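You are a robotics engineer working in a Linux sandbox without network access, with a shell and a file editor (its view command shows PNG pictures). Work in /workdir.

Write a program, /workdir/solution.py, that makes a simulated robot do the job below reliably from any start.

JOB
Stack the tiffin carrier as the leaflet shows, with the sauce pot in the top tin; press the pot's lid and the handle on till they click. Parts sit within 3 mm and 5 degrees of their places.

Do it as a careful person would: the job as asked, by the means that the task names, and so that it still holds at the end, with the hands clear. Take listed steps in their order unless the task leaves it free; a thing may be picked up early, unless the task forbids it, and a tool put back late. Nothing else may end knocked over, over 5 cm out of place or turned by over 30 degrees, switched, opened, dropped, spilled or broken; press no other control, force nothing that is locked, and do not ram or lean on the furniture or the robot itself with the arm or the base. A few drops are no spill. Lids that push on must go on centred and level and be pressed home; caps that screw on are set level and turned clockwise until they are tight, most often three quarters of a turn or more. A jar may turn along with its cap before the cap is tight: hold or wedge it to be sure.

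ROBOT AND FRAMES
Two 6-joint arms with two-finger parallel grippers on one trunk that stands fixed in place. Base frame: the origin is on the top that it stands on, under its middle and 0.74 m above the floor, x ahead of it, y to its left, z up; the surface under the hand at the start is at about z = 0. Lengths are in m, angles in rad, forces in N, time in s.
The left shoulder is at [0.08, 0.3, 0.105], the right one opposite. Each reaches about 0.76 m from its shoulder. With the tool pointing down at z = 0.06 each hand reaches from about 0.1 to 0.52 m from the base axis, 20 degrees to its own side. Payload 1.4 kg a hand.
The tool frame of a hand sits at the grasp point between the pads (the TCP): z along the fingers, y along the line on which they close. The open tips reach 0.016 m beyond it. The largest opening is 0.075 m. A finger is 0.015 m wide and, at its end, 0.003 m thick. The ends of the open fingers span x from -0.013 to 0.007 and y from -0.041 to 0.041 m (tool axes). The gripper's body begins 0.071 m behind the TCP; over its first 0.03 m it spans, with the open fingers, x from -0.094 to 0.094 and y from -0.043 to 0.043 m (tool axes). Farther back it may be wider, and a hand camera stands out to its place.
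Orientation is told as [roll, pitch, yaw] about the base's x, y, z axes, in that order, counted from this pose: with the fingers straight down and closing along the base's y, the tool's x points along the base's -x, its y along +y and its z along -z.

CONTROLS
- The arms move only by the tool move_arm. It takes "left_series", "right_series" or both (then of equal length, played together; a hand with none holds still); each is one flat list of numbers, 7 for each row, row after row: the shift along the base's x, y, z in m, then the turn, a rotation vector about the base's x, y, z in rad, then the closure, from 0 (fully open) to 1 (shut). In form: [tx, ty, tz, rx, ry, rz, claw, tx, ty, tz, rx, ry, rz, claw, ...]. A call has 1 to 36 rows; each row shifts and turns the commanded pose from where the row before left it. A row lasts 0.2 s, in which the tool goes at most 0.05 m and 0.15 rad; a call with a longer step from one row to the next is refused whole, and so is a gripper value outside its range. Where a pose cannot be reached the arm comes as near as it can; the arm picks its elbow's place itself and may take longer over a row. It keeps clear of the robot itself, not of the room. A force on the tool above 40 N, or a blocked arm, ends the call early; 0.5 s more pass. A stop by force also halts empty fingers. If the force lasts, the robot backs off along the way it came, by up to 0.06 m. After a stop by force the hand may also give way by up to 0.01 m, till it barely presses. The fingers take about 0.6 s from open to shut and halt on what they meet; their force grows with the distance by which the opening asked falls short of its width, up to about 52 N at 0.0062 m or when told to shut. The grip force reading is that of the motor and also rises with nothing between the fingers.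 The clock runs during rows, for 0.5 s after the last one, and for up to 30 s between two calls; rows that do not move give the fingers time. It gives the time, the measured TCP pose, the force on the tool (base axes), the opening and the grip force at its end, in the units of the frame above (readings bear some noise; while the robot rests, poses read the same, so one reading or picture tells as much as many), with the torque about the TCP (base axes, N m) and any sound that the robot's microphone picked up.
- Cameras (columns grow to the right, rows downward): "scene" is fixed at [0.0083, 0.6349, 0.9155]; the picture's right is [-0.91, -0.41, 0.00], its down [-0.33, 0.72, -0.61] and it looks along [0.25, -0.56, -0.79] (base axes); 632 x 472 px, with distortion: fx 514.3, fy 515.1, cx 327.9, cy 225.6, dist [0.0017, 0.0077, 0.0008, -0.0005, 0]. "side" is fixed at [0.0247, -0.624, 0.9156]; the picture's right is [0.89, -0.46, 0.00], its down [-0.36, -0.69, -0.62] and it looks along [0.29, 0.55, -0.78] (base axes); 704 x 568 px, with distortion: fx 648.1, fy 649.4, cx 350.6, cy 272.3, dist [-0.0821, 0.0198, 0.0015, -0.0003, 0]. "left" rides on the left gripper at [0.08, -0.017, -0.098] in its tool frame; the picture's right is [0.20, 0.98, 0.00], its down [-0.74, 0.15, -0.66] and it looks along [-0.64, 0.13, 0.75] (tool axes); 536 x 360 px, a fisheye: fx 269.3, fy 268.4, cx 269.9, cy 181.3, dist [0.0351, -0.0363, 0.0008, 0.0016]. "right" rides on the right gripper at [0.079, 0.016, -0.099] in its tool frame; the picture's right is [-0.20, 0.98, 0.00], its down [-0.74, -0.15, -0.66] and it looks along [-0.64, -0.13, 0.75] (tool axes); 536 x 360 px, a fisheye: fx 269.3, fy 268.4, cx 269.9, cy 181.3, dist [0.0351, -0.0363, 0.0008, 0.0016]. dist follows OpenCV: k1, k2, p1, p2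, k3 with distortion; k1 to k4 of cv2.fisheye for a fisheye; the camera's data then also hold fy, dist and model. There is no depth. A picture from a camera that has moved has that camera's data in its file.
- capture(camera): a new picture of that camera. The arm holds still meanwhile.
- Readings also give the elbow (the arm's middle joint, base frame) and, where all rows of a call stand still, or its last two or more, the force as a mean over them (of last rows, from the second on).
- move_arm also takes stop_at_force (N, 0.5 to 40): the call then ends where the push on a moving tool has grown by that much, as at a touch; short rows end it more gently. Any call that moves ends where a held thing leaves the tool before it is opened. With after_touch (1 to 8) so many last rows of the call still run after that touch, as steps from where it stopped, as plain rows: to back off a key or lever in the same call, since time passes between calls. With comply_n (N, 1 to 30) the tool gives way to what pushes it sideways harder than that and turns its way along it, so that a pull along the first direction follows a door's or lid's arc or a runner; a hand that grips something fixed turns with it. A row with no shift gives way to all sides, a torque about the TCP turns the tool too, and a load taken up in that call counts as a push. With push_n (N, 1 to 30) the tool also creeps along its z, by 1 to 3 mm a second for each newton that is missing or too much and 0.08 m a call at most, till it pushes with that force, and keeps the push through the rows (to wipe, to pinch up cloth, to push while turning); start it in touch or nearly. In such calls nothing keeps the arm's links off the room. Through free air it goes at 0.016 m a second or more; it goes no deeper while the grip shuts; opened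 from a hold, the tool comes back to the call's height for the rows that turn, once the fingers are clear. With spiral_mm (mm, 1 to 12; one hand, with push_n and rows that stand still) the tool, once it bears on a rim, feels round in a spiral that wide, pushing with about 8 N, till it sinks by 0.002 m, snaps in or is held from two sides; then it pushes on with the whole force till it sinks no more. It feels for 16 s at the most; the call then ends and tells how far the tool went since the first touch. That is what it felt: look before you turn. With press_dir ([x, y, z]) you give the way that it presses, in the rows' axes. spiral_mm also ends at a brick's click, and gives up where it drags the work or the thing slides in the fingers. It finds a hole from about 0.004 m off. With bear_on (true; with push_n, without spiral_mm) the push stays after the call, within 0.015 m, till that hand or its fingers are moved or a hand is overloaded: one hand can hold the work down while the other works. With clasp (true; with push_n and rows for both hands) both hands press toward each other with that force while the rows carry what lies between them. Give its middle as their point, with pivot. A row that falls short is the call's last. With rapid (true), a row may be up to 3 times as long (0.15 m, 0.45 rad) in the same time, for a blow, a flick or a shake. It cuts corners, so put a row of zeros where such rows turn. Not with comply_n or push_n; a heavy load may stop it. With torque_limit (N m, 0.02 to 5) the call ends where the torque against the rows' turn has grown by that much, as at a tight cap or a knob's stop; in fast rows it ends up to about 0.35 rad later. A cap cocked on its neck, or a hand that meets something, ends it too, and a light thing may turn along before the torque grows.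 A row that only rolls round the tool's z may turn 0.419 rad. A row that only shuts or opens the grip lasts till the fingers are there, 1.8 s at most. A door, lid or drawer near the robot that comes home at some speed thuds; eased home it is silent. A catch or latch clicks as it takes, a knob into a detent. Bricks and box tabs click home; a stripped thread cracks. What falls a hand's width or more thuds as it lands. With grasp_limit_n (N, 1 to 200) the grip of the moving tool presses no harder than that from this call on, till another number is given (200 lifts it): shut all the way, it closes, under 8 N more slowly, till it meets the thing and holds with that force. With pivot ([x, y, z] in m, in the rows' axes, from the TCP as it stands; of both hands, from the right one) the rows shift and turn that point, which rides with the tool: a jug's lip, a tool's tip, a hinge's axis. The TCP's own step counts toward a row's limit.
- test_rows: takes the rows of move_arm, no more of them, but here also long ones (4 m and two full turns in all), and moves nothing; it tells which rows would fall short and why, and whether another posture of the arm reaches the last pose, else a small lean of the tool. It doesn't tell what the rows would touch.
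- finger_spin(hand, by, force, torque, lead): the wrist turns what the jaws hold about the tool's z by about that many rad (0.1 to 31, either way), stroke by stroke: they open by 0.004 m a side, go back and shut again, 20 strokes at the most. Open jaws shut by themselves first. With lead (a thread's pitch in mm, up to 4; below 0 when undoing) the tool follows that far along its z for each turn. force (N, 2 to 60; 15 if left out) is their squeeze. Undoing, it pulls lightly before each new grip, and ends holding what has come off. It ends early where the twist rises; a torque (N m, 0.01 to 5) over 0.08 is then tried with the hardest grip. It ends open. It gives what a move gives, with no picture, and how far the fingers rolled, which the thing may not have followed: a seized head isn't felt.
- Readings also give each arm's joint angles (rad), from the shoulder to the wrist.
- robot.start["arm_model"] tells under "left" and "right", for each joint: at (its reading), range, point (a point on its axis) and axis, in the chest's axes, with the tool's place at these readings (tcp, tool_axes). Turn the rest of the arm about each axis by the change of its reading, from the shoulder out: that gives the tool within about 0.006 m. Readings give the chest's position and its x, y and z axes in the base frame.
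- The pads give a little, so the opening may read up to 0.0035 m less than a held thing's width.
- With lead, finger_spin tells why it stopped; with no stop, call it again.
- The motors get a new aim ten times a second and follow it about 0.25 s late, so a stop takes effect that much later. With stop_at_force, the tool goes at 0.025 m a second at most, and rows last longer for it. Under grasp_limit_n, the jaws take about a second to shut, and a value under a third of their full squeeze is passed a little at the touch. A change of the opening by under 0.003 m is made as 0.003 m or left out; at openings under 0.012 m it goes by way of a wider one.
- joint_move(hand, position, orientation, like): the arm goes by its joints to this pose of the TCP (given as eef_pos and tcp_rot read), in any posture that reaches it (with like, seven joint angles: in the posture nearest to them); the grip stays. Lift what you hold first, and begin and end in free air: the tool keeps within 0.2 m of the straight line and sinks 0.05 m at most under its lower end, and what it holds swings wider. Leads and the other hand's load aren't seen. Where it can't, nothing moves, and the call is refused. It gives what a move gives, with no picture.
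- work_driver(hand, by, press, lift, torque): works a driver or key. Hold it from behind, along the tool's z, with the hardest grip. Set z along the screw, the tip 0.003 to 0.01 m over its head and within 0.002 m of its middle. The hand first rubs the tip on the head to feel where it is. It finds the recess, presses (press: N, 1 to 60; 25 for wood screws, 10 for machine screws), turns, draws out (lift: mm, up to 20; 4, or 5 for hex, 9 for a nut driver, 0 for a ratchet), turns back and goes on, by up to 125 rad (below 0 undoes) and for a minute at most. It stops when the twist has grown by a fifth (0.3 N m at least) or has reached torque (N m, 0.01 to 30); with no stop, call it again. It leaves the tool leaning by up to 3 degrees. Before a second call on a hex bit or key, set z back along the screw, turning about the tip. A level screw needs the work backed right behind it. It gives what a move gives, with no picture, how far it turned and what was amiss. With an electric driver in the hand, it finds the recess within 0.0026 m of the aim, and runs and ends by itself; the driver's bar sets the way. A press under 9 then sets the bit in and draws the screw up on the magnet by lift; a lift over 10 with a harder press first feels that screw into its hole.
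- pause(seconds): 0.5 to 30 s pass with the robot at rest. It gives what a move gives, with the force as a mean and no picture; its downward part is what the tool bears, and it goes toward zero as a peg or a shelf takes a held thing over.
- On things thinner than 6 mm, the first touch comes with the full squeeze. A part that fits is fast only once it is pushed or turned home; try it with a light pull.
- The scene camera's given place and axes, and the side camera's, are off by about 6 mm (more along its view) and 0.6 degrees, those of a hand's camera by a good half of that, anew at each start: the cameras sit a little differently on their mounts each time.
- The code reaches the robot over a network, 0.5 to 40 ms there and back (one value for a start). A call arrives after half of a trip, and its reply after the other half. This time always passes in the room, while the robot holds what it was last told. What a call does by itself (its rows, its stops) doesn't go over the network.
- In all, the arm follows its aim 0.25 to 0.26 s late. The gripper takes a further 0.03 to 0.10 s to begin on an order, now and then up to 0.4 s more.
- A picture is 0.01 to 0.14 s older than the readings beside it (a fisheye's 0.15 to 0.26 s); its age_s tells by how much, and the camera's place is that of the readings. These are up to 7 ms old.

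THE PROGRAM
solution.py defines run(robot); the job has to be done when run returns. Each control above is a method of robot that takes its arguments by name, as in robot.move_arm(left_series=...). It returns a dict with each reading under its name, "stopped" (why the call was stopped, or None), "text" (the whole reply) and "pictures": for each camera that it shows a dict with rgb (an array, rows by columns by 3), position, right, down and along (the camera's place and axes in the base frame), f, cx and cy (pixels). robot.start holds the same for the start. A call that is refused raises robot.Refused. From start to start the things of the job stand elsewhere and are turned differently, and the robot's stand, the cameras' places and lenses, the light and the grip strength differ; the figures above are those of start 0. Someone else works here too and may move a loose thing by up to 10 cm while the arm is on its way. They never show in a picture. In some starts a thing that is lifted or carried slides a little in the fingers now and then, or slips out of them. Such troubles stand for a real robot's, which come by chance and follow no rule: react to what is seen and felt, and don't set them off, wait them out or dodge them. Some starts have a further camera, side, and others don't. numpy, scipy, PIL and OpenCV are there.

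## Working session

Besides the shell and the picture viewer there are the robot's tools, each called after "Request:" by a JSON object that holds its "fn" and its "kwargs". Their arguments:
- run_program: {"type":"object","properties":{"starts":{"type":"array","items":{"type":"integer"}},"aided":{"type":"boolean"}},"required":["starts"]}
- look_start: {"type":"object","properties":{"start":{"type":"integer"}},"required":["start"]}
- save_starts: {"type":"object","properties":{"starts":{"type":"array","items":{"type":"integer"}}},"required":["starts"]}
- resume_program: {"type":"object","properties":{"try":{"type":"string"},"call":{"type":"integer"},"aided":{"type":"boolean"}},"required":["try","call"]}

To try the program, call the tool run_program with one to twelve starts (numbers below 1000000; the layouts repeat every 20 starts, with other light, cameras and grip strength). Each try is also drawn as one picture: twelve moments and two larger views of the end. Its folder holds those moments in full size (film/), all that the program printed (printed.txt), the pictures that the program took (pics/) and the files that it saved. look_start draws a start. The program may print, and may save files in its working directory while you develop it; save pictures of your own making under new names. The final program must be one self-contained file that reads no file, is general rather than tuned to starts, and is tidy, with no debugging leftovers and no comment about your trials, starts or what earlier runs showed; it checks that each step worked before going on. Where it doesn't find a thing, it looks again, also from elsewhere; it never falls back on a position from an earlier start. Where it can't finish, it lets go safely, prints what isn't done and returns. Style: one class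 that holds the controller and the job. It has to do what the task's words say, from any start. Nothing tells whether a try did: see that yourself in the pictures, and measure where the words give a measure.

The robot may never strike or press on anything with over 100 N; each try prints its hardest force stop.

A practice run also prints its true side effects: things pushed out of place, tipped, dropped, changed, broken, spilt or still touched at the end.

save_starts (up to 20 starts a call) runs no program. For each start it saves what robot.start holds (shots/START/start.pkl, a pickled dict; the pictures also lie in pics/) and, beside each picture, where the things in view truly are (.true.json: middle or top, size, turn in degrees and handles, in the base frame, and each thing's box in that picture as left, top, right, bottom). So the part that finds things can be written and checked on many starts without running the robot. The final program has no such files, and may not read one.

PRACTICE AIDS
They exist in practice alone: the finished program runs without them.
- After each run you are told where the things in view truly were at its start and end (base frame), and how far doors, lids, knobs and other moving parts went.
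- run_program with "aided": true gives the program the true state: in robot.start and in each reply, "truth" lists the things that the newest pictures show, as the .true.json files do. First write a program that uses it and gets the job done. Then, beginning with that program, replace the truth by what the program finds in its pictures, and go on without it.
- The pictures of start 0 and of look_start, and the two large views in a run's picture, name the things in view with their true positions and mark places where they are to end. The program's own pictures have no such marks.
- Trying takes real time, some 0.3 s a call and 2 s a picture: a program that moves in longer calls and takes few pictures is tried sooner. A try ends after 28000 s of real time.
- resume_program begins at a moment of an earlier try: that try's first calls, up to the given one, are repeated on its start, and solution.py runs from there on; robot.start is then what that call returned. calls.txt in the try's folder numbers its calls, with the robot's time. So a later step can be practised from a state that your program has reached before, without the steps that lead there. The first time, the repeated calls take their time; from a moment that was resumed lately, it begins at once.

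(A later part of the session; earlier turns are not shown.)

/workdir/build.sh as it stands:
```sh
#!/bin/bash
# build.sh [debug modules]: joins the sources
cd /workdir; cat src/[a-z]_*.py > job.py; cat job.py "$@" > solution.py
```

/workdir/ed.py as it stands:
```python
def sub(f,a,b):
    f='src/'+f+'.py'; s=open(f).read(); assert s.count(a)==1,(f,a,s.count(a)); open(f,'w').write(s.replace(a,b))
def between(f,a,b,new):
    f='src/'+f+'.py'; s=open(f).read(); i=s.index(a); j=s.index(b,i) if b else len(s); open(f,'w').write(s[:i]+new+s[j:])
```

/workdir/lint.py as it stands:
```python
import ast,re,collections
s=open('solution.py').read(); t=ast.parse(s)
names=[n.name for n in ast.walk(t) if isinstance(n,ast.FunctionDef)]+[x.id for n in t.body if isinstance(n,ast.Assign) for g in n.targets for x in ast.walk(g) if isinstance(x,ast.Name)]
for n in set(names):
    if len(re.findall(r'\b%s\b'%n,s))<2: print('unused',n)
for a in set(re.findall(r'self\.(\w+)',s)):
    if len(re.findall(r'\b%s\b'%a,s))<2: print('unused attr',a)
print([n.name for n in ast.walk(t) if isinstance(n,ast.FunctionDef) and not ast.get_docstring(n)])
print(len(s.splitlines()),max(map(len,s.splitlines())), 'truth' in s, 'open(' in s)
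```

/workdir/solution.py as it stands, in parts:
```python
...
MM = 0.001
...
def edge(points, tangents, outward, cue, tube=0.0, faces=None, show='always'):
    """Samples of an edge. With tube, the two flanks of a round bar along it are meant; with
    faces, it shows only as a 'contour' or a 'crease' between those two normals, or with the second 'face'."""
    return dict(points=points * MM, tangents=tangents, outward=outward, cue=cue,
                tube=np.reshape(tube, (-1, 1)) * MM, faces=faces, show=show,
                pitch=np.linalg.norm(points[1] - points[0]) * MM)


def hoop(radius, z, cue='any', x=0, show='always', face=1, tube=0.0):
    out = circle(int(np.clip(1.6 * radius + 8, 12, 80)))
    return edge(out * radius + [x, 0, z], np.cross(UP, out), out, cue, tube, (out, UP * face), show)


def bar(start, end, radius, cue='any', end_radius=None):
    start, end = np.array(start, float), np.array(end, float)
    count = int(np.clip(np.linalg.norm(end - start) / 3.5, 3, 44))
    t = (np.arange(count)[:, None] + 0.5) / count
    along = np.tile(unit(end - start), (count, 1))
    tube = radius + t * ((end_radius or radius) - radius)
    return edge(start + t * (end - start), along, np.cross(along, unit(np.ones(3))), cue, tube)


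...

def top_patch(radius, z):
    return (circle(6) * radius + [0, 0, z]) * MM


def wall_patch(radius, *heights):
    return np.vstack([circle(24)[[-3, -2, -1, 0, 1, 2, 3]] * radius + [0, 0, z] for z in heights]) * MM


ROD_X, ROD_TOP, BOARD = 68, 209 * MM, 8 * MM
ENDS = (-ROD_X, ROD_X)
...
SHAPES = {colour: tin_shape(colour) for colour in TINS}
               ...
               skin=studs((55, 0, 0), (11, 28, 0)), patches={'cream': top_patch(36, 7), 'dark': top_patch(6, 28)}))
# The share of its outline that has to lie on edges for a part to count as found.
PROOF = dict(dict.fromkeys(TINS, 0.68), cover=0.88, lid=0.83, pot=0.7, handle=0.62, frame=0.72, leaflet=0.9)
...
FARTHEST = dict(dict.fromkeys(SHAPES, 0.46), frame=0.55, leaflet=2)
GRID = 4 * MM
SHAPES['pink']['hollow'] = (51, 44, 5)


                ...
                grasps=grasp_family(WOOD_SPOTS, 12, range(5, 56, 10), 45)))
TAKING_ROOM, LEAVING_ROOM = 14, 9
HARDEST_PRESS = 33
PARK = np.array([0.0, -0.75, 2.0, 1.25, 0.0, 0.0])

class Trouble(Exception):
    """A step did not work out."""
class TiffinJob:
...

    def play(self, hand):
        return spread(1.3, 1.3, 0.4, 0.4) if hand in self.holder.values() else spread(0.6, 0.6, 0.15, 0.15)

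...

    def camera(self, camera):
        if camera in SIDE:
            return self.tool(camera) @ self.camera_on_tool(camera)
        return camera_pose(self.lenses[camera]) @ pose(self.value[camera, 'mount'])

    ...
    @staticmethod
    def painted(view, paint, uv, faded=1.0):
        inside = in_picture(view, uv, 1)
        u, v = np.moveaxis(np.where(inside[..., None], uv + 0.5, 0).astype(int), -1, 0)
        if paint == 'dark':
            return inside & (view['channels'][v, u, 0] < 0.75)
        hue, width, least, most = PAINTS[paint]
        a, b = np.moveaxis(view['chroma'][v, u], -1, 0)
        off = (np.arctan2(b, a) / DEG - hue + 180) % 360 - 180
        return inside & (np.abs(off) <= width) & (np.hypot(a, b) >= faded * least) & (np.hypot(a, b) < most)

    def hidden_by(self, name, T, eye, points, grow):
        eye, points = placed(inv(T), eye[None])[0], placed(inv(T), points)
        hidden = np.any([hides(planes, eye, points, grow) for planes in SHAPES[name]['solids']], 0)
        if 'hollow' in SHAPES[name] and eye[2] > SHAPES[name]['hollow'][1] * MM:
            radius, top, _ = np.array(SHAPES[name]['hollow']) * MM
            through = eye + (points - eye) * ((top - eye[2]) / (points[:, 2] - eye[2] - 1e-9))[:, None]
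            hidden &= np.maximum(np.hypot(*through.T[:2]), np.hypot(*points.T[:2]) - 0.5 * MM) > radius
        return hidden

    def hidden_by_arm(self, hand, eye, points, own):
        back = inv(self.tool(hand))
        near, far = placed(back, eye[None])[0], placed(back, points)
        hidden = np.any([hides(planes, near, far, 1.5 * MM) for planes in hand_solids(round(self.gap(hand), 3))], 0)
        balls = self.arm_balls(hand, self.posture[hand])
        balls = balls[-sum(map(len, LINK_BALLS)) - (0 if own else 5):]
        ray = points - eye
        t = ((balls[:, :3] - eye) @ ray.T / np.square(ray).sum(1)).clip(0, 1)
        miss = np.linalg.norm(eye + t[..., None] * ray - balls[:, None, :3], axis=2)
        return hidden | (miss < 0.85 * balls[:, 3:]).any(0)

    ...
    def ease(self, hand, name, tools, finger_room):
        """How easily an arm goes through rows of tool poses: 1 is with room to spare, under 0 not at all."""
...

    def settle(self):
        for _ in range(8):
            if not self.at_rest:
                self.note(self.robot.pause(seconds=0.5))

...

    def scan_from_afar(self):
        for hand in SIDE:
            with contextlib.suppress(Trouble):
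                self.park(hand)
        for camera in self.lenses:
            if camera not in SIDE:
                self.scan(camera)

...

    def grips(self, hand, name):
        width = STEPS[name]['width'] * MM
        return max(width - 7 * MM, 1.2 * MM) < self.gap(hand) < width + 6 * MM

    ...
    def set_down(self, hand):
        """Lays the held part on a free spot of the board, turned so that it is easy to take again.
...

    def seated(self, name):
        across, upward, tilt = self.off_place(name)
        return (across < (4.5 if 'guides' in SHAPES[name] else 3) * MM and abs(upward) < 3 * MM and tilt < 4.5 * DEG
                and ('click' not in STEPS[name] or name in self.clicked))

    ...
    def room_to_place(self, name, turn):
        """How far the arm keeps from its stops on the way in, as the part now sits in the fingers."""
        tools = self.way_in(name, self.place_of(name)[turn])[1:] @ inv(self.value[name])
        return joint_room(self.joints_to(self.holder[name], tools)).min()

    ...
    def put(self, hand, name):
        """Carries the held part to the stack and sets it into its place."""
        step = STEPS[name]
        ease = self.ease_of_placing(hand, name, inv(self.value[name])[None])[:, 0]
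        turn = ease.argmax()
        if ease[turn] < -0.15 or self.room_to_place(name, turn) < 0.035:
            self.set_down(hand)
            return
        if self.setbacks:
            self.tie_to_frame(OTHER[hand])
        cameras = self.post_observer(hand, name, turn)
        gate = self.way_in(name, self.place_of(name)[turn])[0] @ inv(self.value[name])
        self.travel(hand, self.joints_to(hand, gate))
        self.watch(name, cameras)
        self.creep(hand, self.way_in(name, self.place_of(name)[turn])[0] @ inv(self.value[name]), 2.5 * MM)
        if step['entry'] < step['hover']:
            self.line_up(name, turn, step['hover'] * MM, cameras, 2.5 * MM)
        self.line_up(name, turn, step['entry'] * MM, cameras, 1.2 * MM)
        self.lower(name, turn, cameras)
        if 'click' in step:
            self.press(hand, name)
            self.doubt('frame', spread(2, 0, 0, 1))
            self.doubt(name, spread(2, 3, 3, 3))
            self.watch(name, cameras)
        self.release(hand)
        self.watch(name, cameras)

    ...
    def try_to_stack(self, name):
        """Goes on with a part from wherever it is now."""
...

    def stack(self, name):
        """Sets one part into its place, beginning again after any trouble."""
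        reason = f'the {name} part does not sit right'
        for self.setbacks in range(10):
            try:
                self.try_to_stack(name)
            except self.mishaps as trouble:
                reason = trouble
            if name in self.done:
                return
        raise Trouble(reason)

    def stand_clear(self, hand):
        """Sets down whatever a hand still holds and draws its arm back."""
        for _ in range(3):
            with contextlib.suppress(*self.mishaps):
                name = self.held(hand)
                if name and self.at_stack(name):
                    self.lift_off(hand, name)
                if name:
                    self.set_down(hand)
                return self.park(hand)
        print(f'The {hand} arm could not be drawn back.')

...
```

View /workdir/v/m.png

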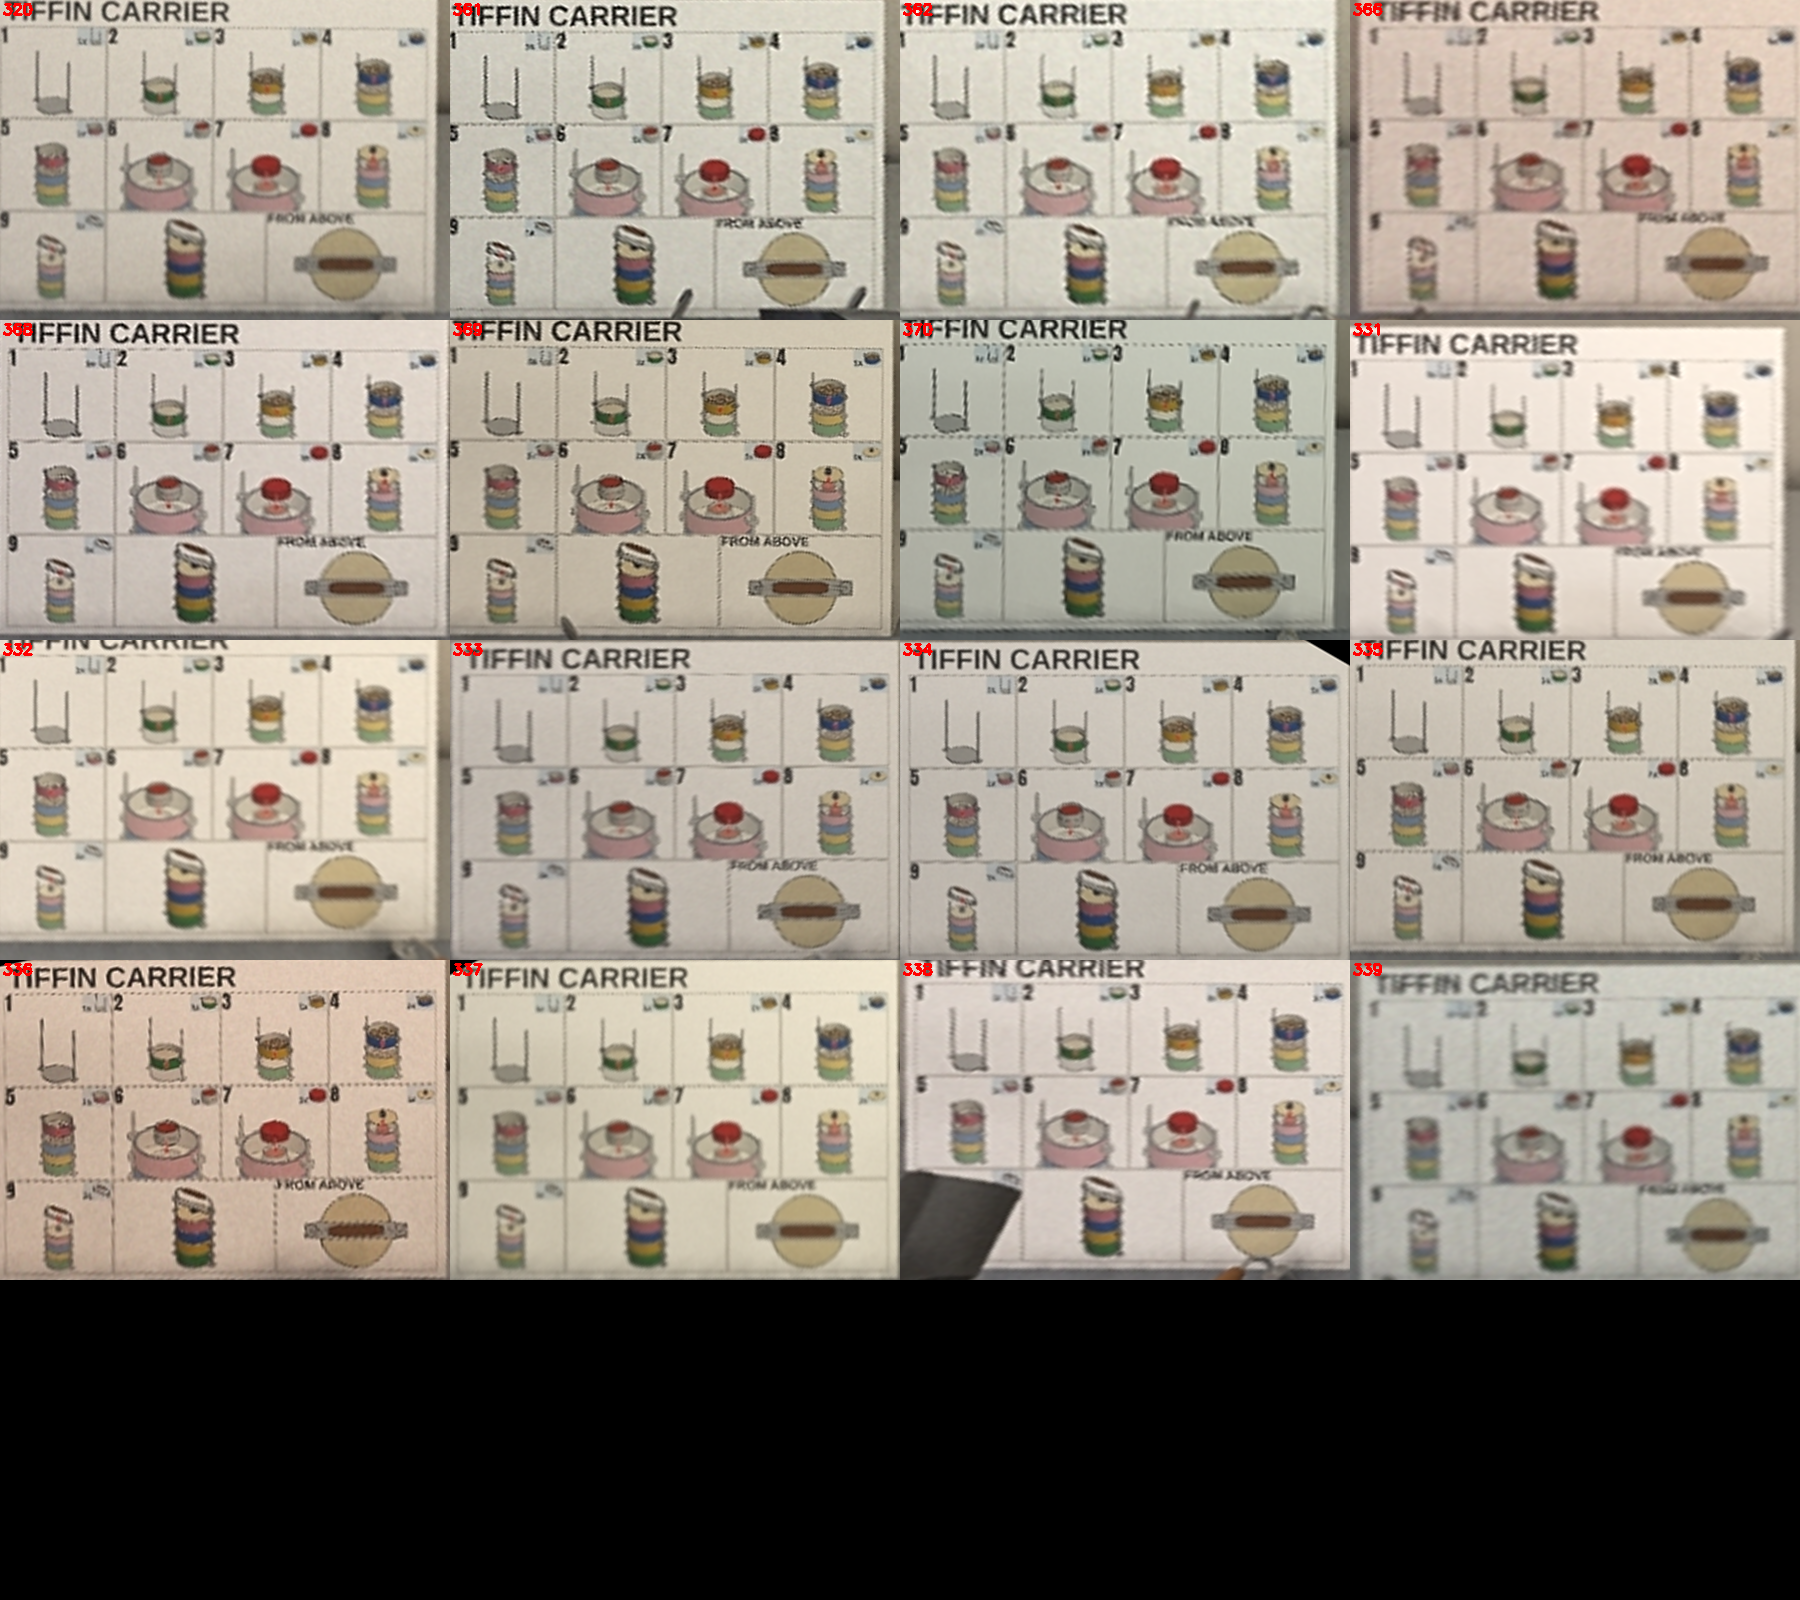

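```bash
cd /workdir && export OMP_NUM_THREADS=1 && cat > e11.py <<'E'
from ed import *
sub('a_geo','ROD_X, ROD_TOP, BOARD = 68, 209 * MM, 8 * MM','ROD_X, BOARD = 68, 8 * MM')
sub('a_geo','''GRID = 4 * MM
SHAPES['pink']['hollow'] = (51, 44, 5)
''','''# The pitch of the grid on which the top is searched.
GRID = 4 * MM
''')
sub('a_geo','''# The share of its outline that''','''SHAPES['pink']['hollow'] = (51, 44, 5)
# The share of its outline that''')
sub('a_geo','''TAKING_ROOM, LEAVING_ROOM = 14, 9
HARDEST_PRESS = 33
''','''# By how many mm the fingers open beyond a part's width, the limit of a press (N), and the rest posture.
TAKING_ROOM, LEAVING_ROOM = 14, 9
HARDEST_PRESS = 33
''')
def doc(f,head,text):
    pad=' '*(len(head)-len(head.lstrip())+4)
    sub(f,head+'\n',head+'\n'+pad+'"""'+text+'"""\n')
doc('a_geo',"def hoop(radius, z, cue='any', x=0, show='always', face=1, tube=0.0):","A level, round edge.")
doc('a_geo',"def bar(start, end, radius, cue='any', end_radius=None):","A straight edge, or the flanks of a round bar.")
doc('a_geo',"def top_patch(radius, z):","Points on a part's top at which its colour is checked.")
doc('a_geo',"def wall_patch(radius, *heights):","Points on the near side of a part's wall at which its colour is checked.")
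doc('b_see',"    def play(self, hand):","How much the tool strays from what the arm's steady errors explain.")
doc('b_see',"    def camera(self, camera):","Where a camera truly is.")
doc('b_see',"    def painted(view, paint, uv, faded=1.0):","Which of these pixels have a paint's colour.")
doc('b_see',"    def hidden_by(self, name, T, eye, points, grow):","Which points a part at pose T hides from the eye.")
doc('b_see',"    def hidden_by_arm(self, hand, eye, points, own):","Which points an arm hides from the eye, which may be its own camera.")
doc('e_move',"    def settle(self):","Waits till the arms have come to rest.")
doc('f_look',"    def scan_from_afar(self):","Draws the free arms back and scans the pictures of the fixed cameras.")
doc('g_job',"    def grips(self, hand, name):","Whether the opening reads as it does with this part between the fingers.")
doc('g_job',"    def seated(self, name):","Whether a part is seen in its place, and was heard to click if it has to.")
between('g_job','    def stack(self, name):','    def stand_clear','''    def stack(self, name):
        """Sets one part into its place, beginning again after any trouble."""
        for self.setbacks in range(10):
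            try:
                self.try_to_stack(name)
            except self.mishaps as trouble:
                print(f'Setback: {trouble}.')
            if name in self.done:
                return
        raise Trouble(f'the {name} part could not be set in its place')

''')
sub('g_job','''        if ease[turn] < -0.15 or self.room_to_place(name, turn) < 0.035:
            self.set_down(hand)
            return
''','''        if ease[turn] < -0.15 or self.room_to_place(name, turn) < 0.035:
            return self.set_down(hand)
''')
E
python e11.py && ./build.sh && python lint.py | tail -3 | cut -c1-200 && python -c "import solution" && cp solution.py final_a.py && tail -110 solution.py
```

```text
unused run
['shift', 'spin', 'inv', 'turned', 'placed', 'unit', 'tilt_of', 'yaw_of', 'arm_root', 'tool_at', 'in_picture', 'camera_pose', 'circle', 'box', 'drum', 'depth_outside', 'tin_shape', 'handle_shape', 'fr
1882 120 False False
        across, upward, tilt = self.off_place(name, rest)
        if max(across, upward) > (6.5 if name in TINS else 3.5) * MM or tilt > 4 * DEG:
            raise Trouble(f'the {name} part does not go down into its place')

    def lift_off(self, hand, name):
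        """Draws the held part up from its place and out from over the stack."""
        places = self.place_of(name)
        turn = np.linalg.norm(gap_between(self.part(name), places), axis=1).argmin()
        for height in np.arange(self.off_place(name)[1] + 0.03, STEPS[name]['hover'] * MM, 0.03):
            self.hold_over(name, turn, height, 3 * MM)
        for T in self.way_in(name, places[turn])[1::-1]:
            self.creep(hand, T @ inv(self.value[name]), 2.5 * MM)

    def put(self, hand, name):
        """Carries the held part to the stack and sets it into its place."""
        step = STEPS[name]
        ease = self.ease_of_placing(hand, name, inv(self.value[name])[None])[:, 0]
        turn = ease.argmax()
        if ease[turn] < -0.15 or self.room_to_place(name, turn) < 0.035:
            return self.set_down(hand)
        if self.setbacks:
            self.tie_to_frame(OTHER[hand])
        cameras = self.post_observer(hand, name, turn)
        gate = self.way_in(name, self.place_of(name)[turn])[0] @ inv(self.value[name])
        self.travel(hand, self.joints_to(hand, gate))
        self.watch(name, cameras)
        self.creep(hand, self.way_in(name, self.place_of(name)[turn])[0] @ inv(self.value[name]), 2.5 * MM)
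        if step['entry'] < step['hover']:
            self.line_up(name, turn, step['hover'] * MM, cameras, 2.5 * MM)
        self.line_up(name, turn, step['entry'] * MM, cameras, 1.2 * MM)
        self.lower(name, turn, cameras)
        if 'click' in step:
            self.press(hand, name)
            self.doubt('frame', spread(2, 0, 0, 1))
            self.doubt(name, spread(2, 3, 3, 3))
            self.watch(name, cameras)
        self.release(hand)
        self.watch(name, cameras)

    def count_in(self, name):
        """From now on a part that sits in its place rides with the frame."""
        T, places = self.part(name), self.place_of(name)
        place = places[np.linalg.norm(gap_between(T, places), axis=1).argmin()]
        between = moved(place, gap_between(place, T) * [0.5, 0.5, 0.3, 0, 0, 0])
        self.believe(name, inv(self.part('frame')) @ between, spread(0.8, 0.8, 0.7, 0.7))
        self.done.append(name)

    def try_to_stack(self, name):
        """Goes on with a part from wherever it is now."""
        if 'frame' not in self.value:
            self.find('frame')
        fresh = name not in self.holder
        if fresh:
            self.find(name)
            if self.at_stack(name) and self.seated(name):
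                return self.count_in(name)
            if toppled(name, self.part(name)):
                self.find(name)
                self.take(name)
                return self.set_down(self.holder[name])
            self.take(name)
        hand = self.holder[name]
        self.check_hold(hand)
        if self.at_stack(name):
            self.lift_off(hand, name)
        if not fresh and (not self.see_in_hand(hand) or self.setbacks % 3 == 0):
            return self.set_down(hand)
        self.put(hand, name)
        if self.at_stack(name) and self.seated(name):
            self.count_in(name)

    def stack(self, name):
        """Sets one part into its place, beginning again after any trouble."""
        for self.setbacks in range(10):
            try:
                self.try_to_stack(name)
            except self.mishaps as trouble:
                print(f'Setback: {trouble}.')
            if name in self.done:
                return
        raise Trouble(f'the {name} part could not be set in its place')

    def stand_clear(self, hand):
        """Sets down whatever a hand still holds and draws its arm back."""
        for _ in range(3):
            with contextlib.suppress(*self.mishaps):
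                name = self.held(hand)
                if name and self.at_stack(name):
                    self.lift_off(hand, name)
                if name:
                    self.set_down(hand)
                return self.park(hand)
        print(f'The {hand} arm could not be drawn back.')

    def work(self):
        """Does the job, leaves the hands clear and tells what is not done."""
        try:
            self.survey()
            for name in STEPS:
                self.stack(name)
        except self.mishaps as trouble:
            print(f'Stopped, because {trouble}.')
        for hand in sorted(SIDE, key=lambda hand: -self.tool(hand)[0, 3]):
            self.stand_clear(hand)
        missing = [name for name in STEPS if name not in self.done]
        print('Not in place: ' + ', '.join(missing) + '.' if missing else 'The tiffin carrier is stacked and closed.')


def run(robot):
    TiffinJob(robot).work()
```

```bash
cd /workdir && ls && wc -l solution.py && cmp solution.py final_a.py && python -c "import solution; print('ok')"
```

```text
base.py
build.sh
cal.py
cam.py
crop.py
dbg.py
e1.py
e10.py
e11.py
e2.py
e3.py
e4.py
e5.py
e6.py
e7.py
e8.py
e9.py
ed.py
em.py
ev.pkl
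ev.py
evs.py
final_a.py
gb.py
job.py
kin.py
leaf.py
lg.sh
lint.py
mont.py
mv.py
obs.py
off.py
otest.py
p_after.txt
p_before.txt
pics
potcal.py
potcal2.py
prof.py
pt2.py
ptest.py
rel.py
rel_n20
rel_n21
rel_new0
rel_new1
rel_old0
rel_old1
relsum.py
rp.py
runs
shots
solution.py
solution_dbg.py
src
src_024
src_026
start0
t.py
t1.py
t2.py
t3.py
t4.py
t5.py
t6.py
t7.py
tab.py
v
x1.py
x2.py
x3.py
x4.py
x5.py
1882 solution.py
ok
```

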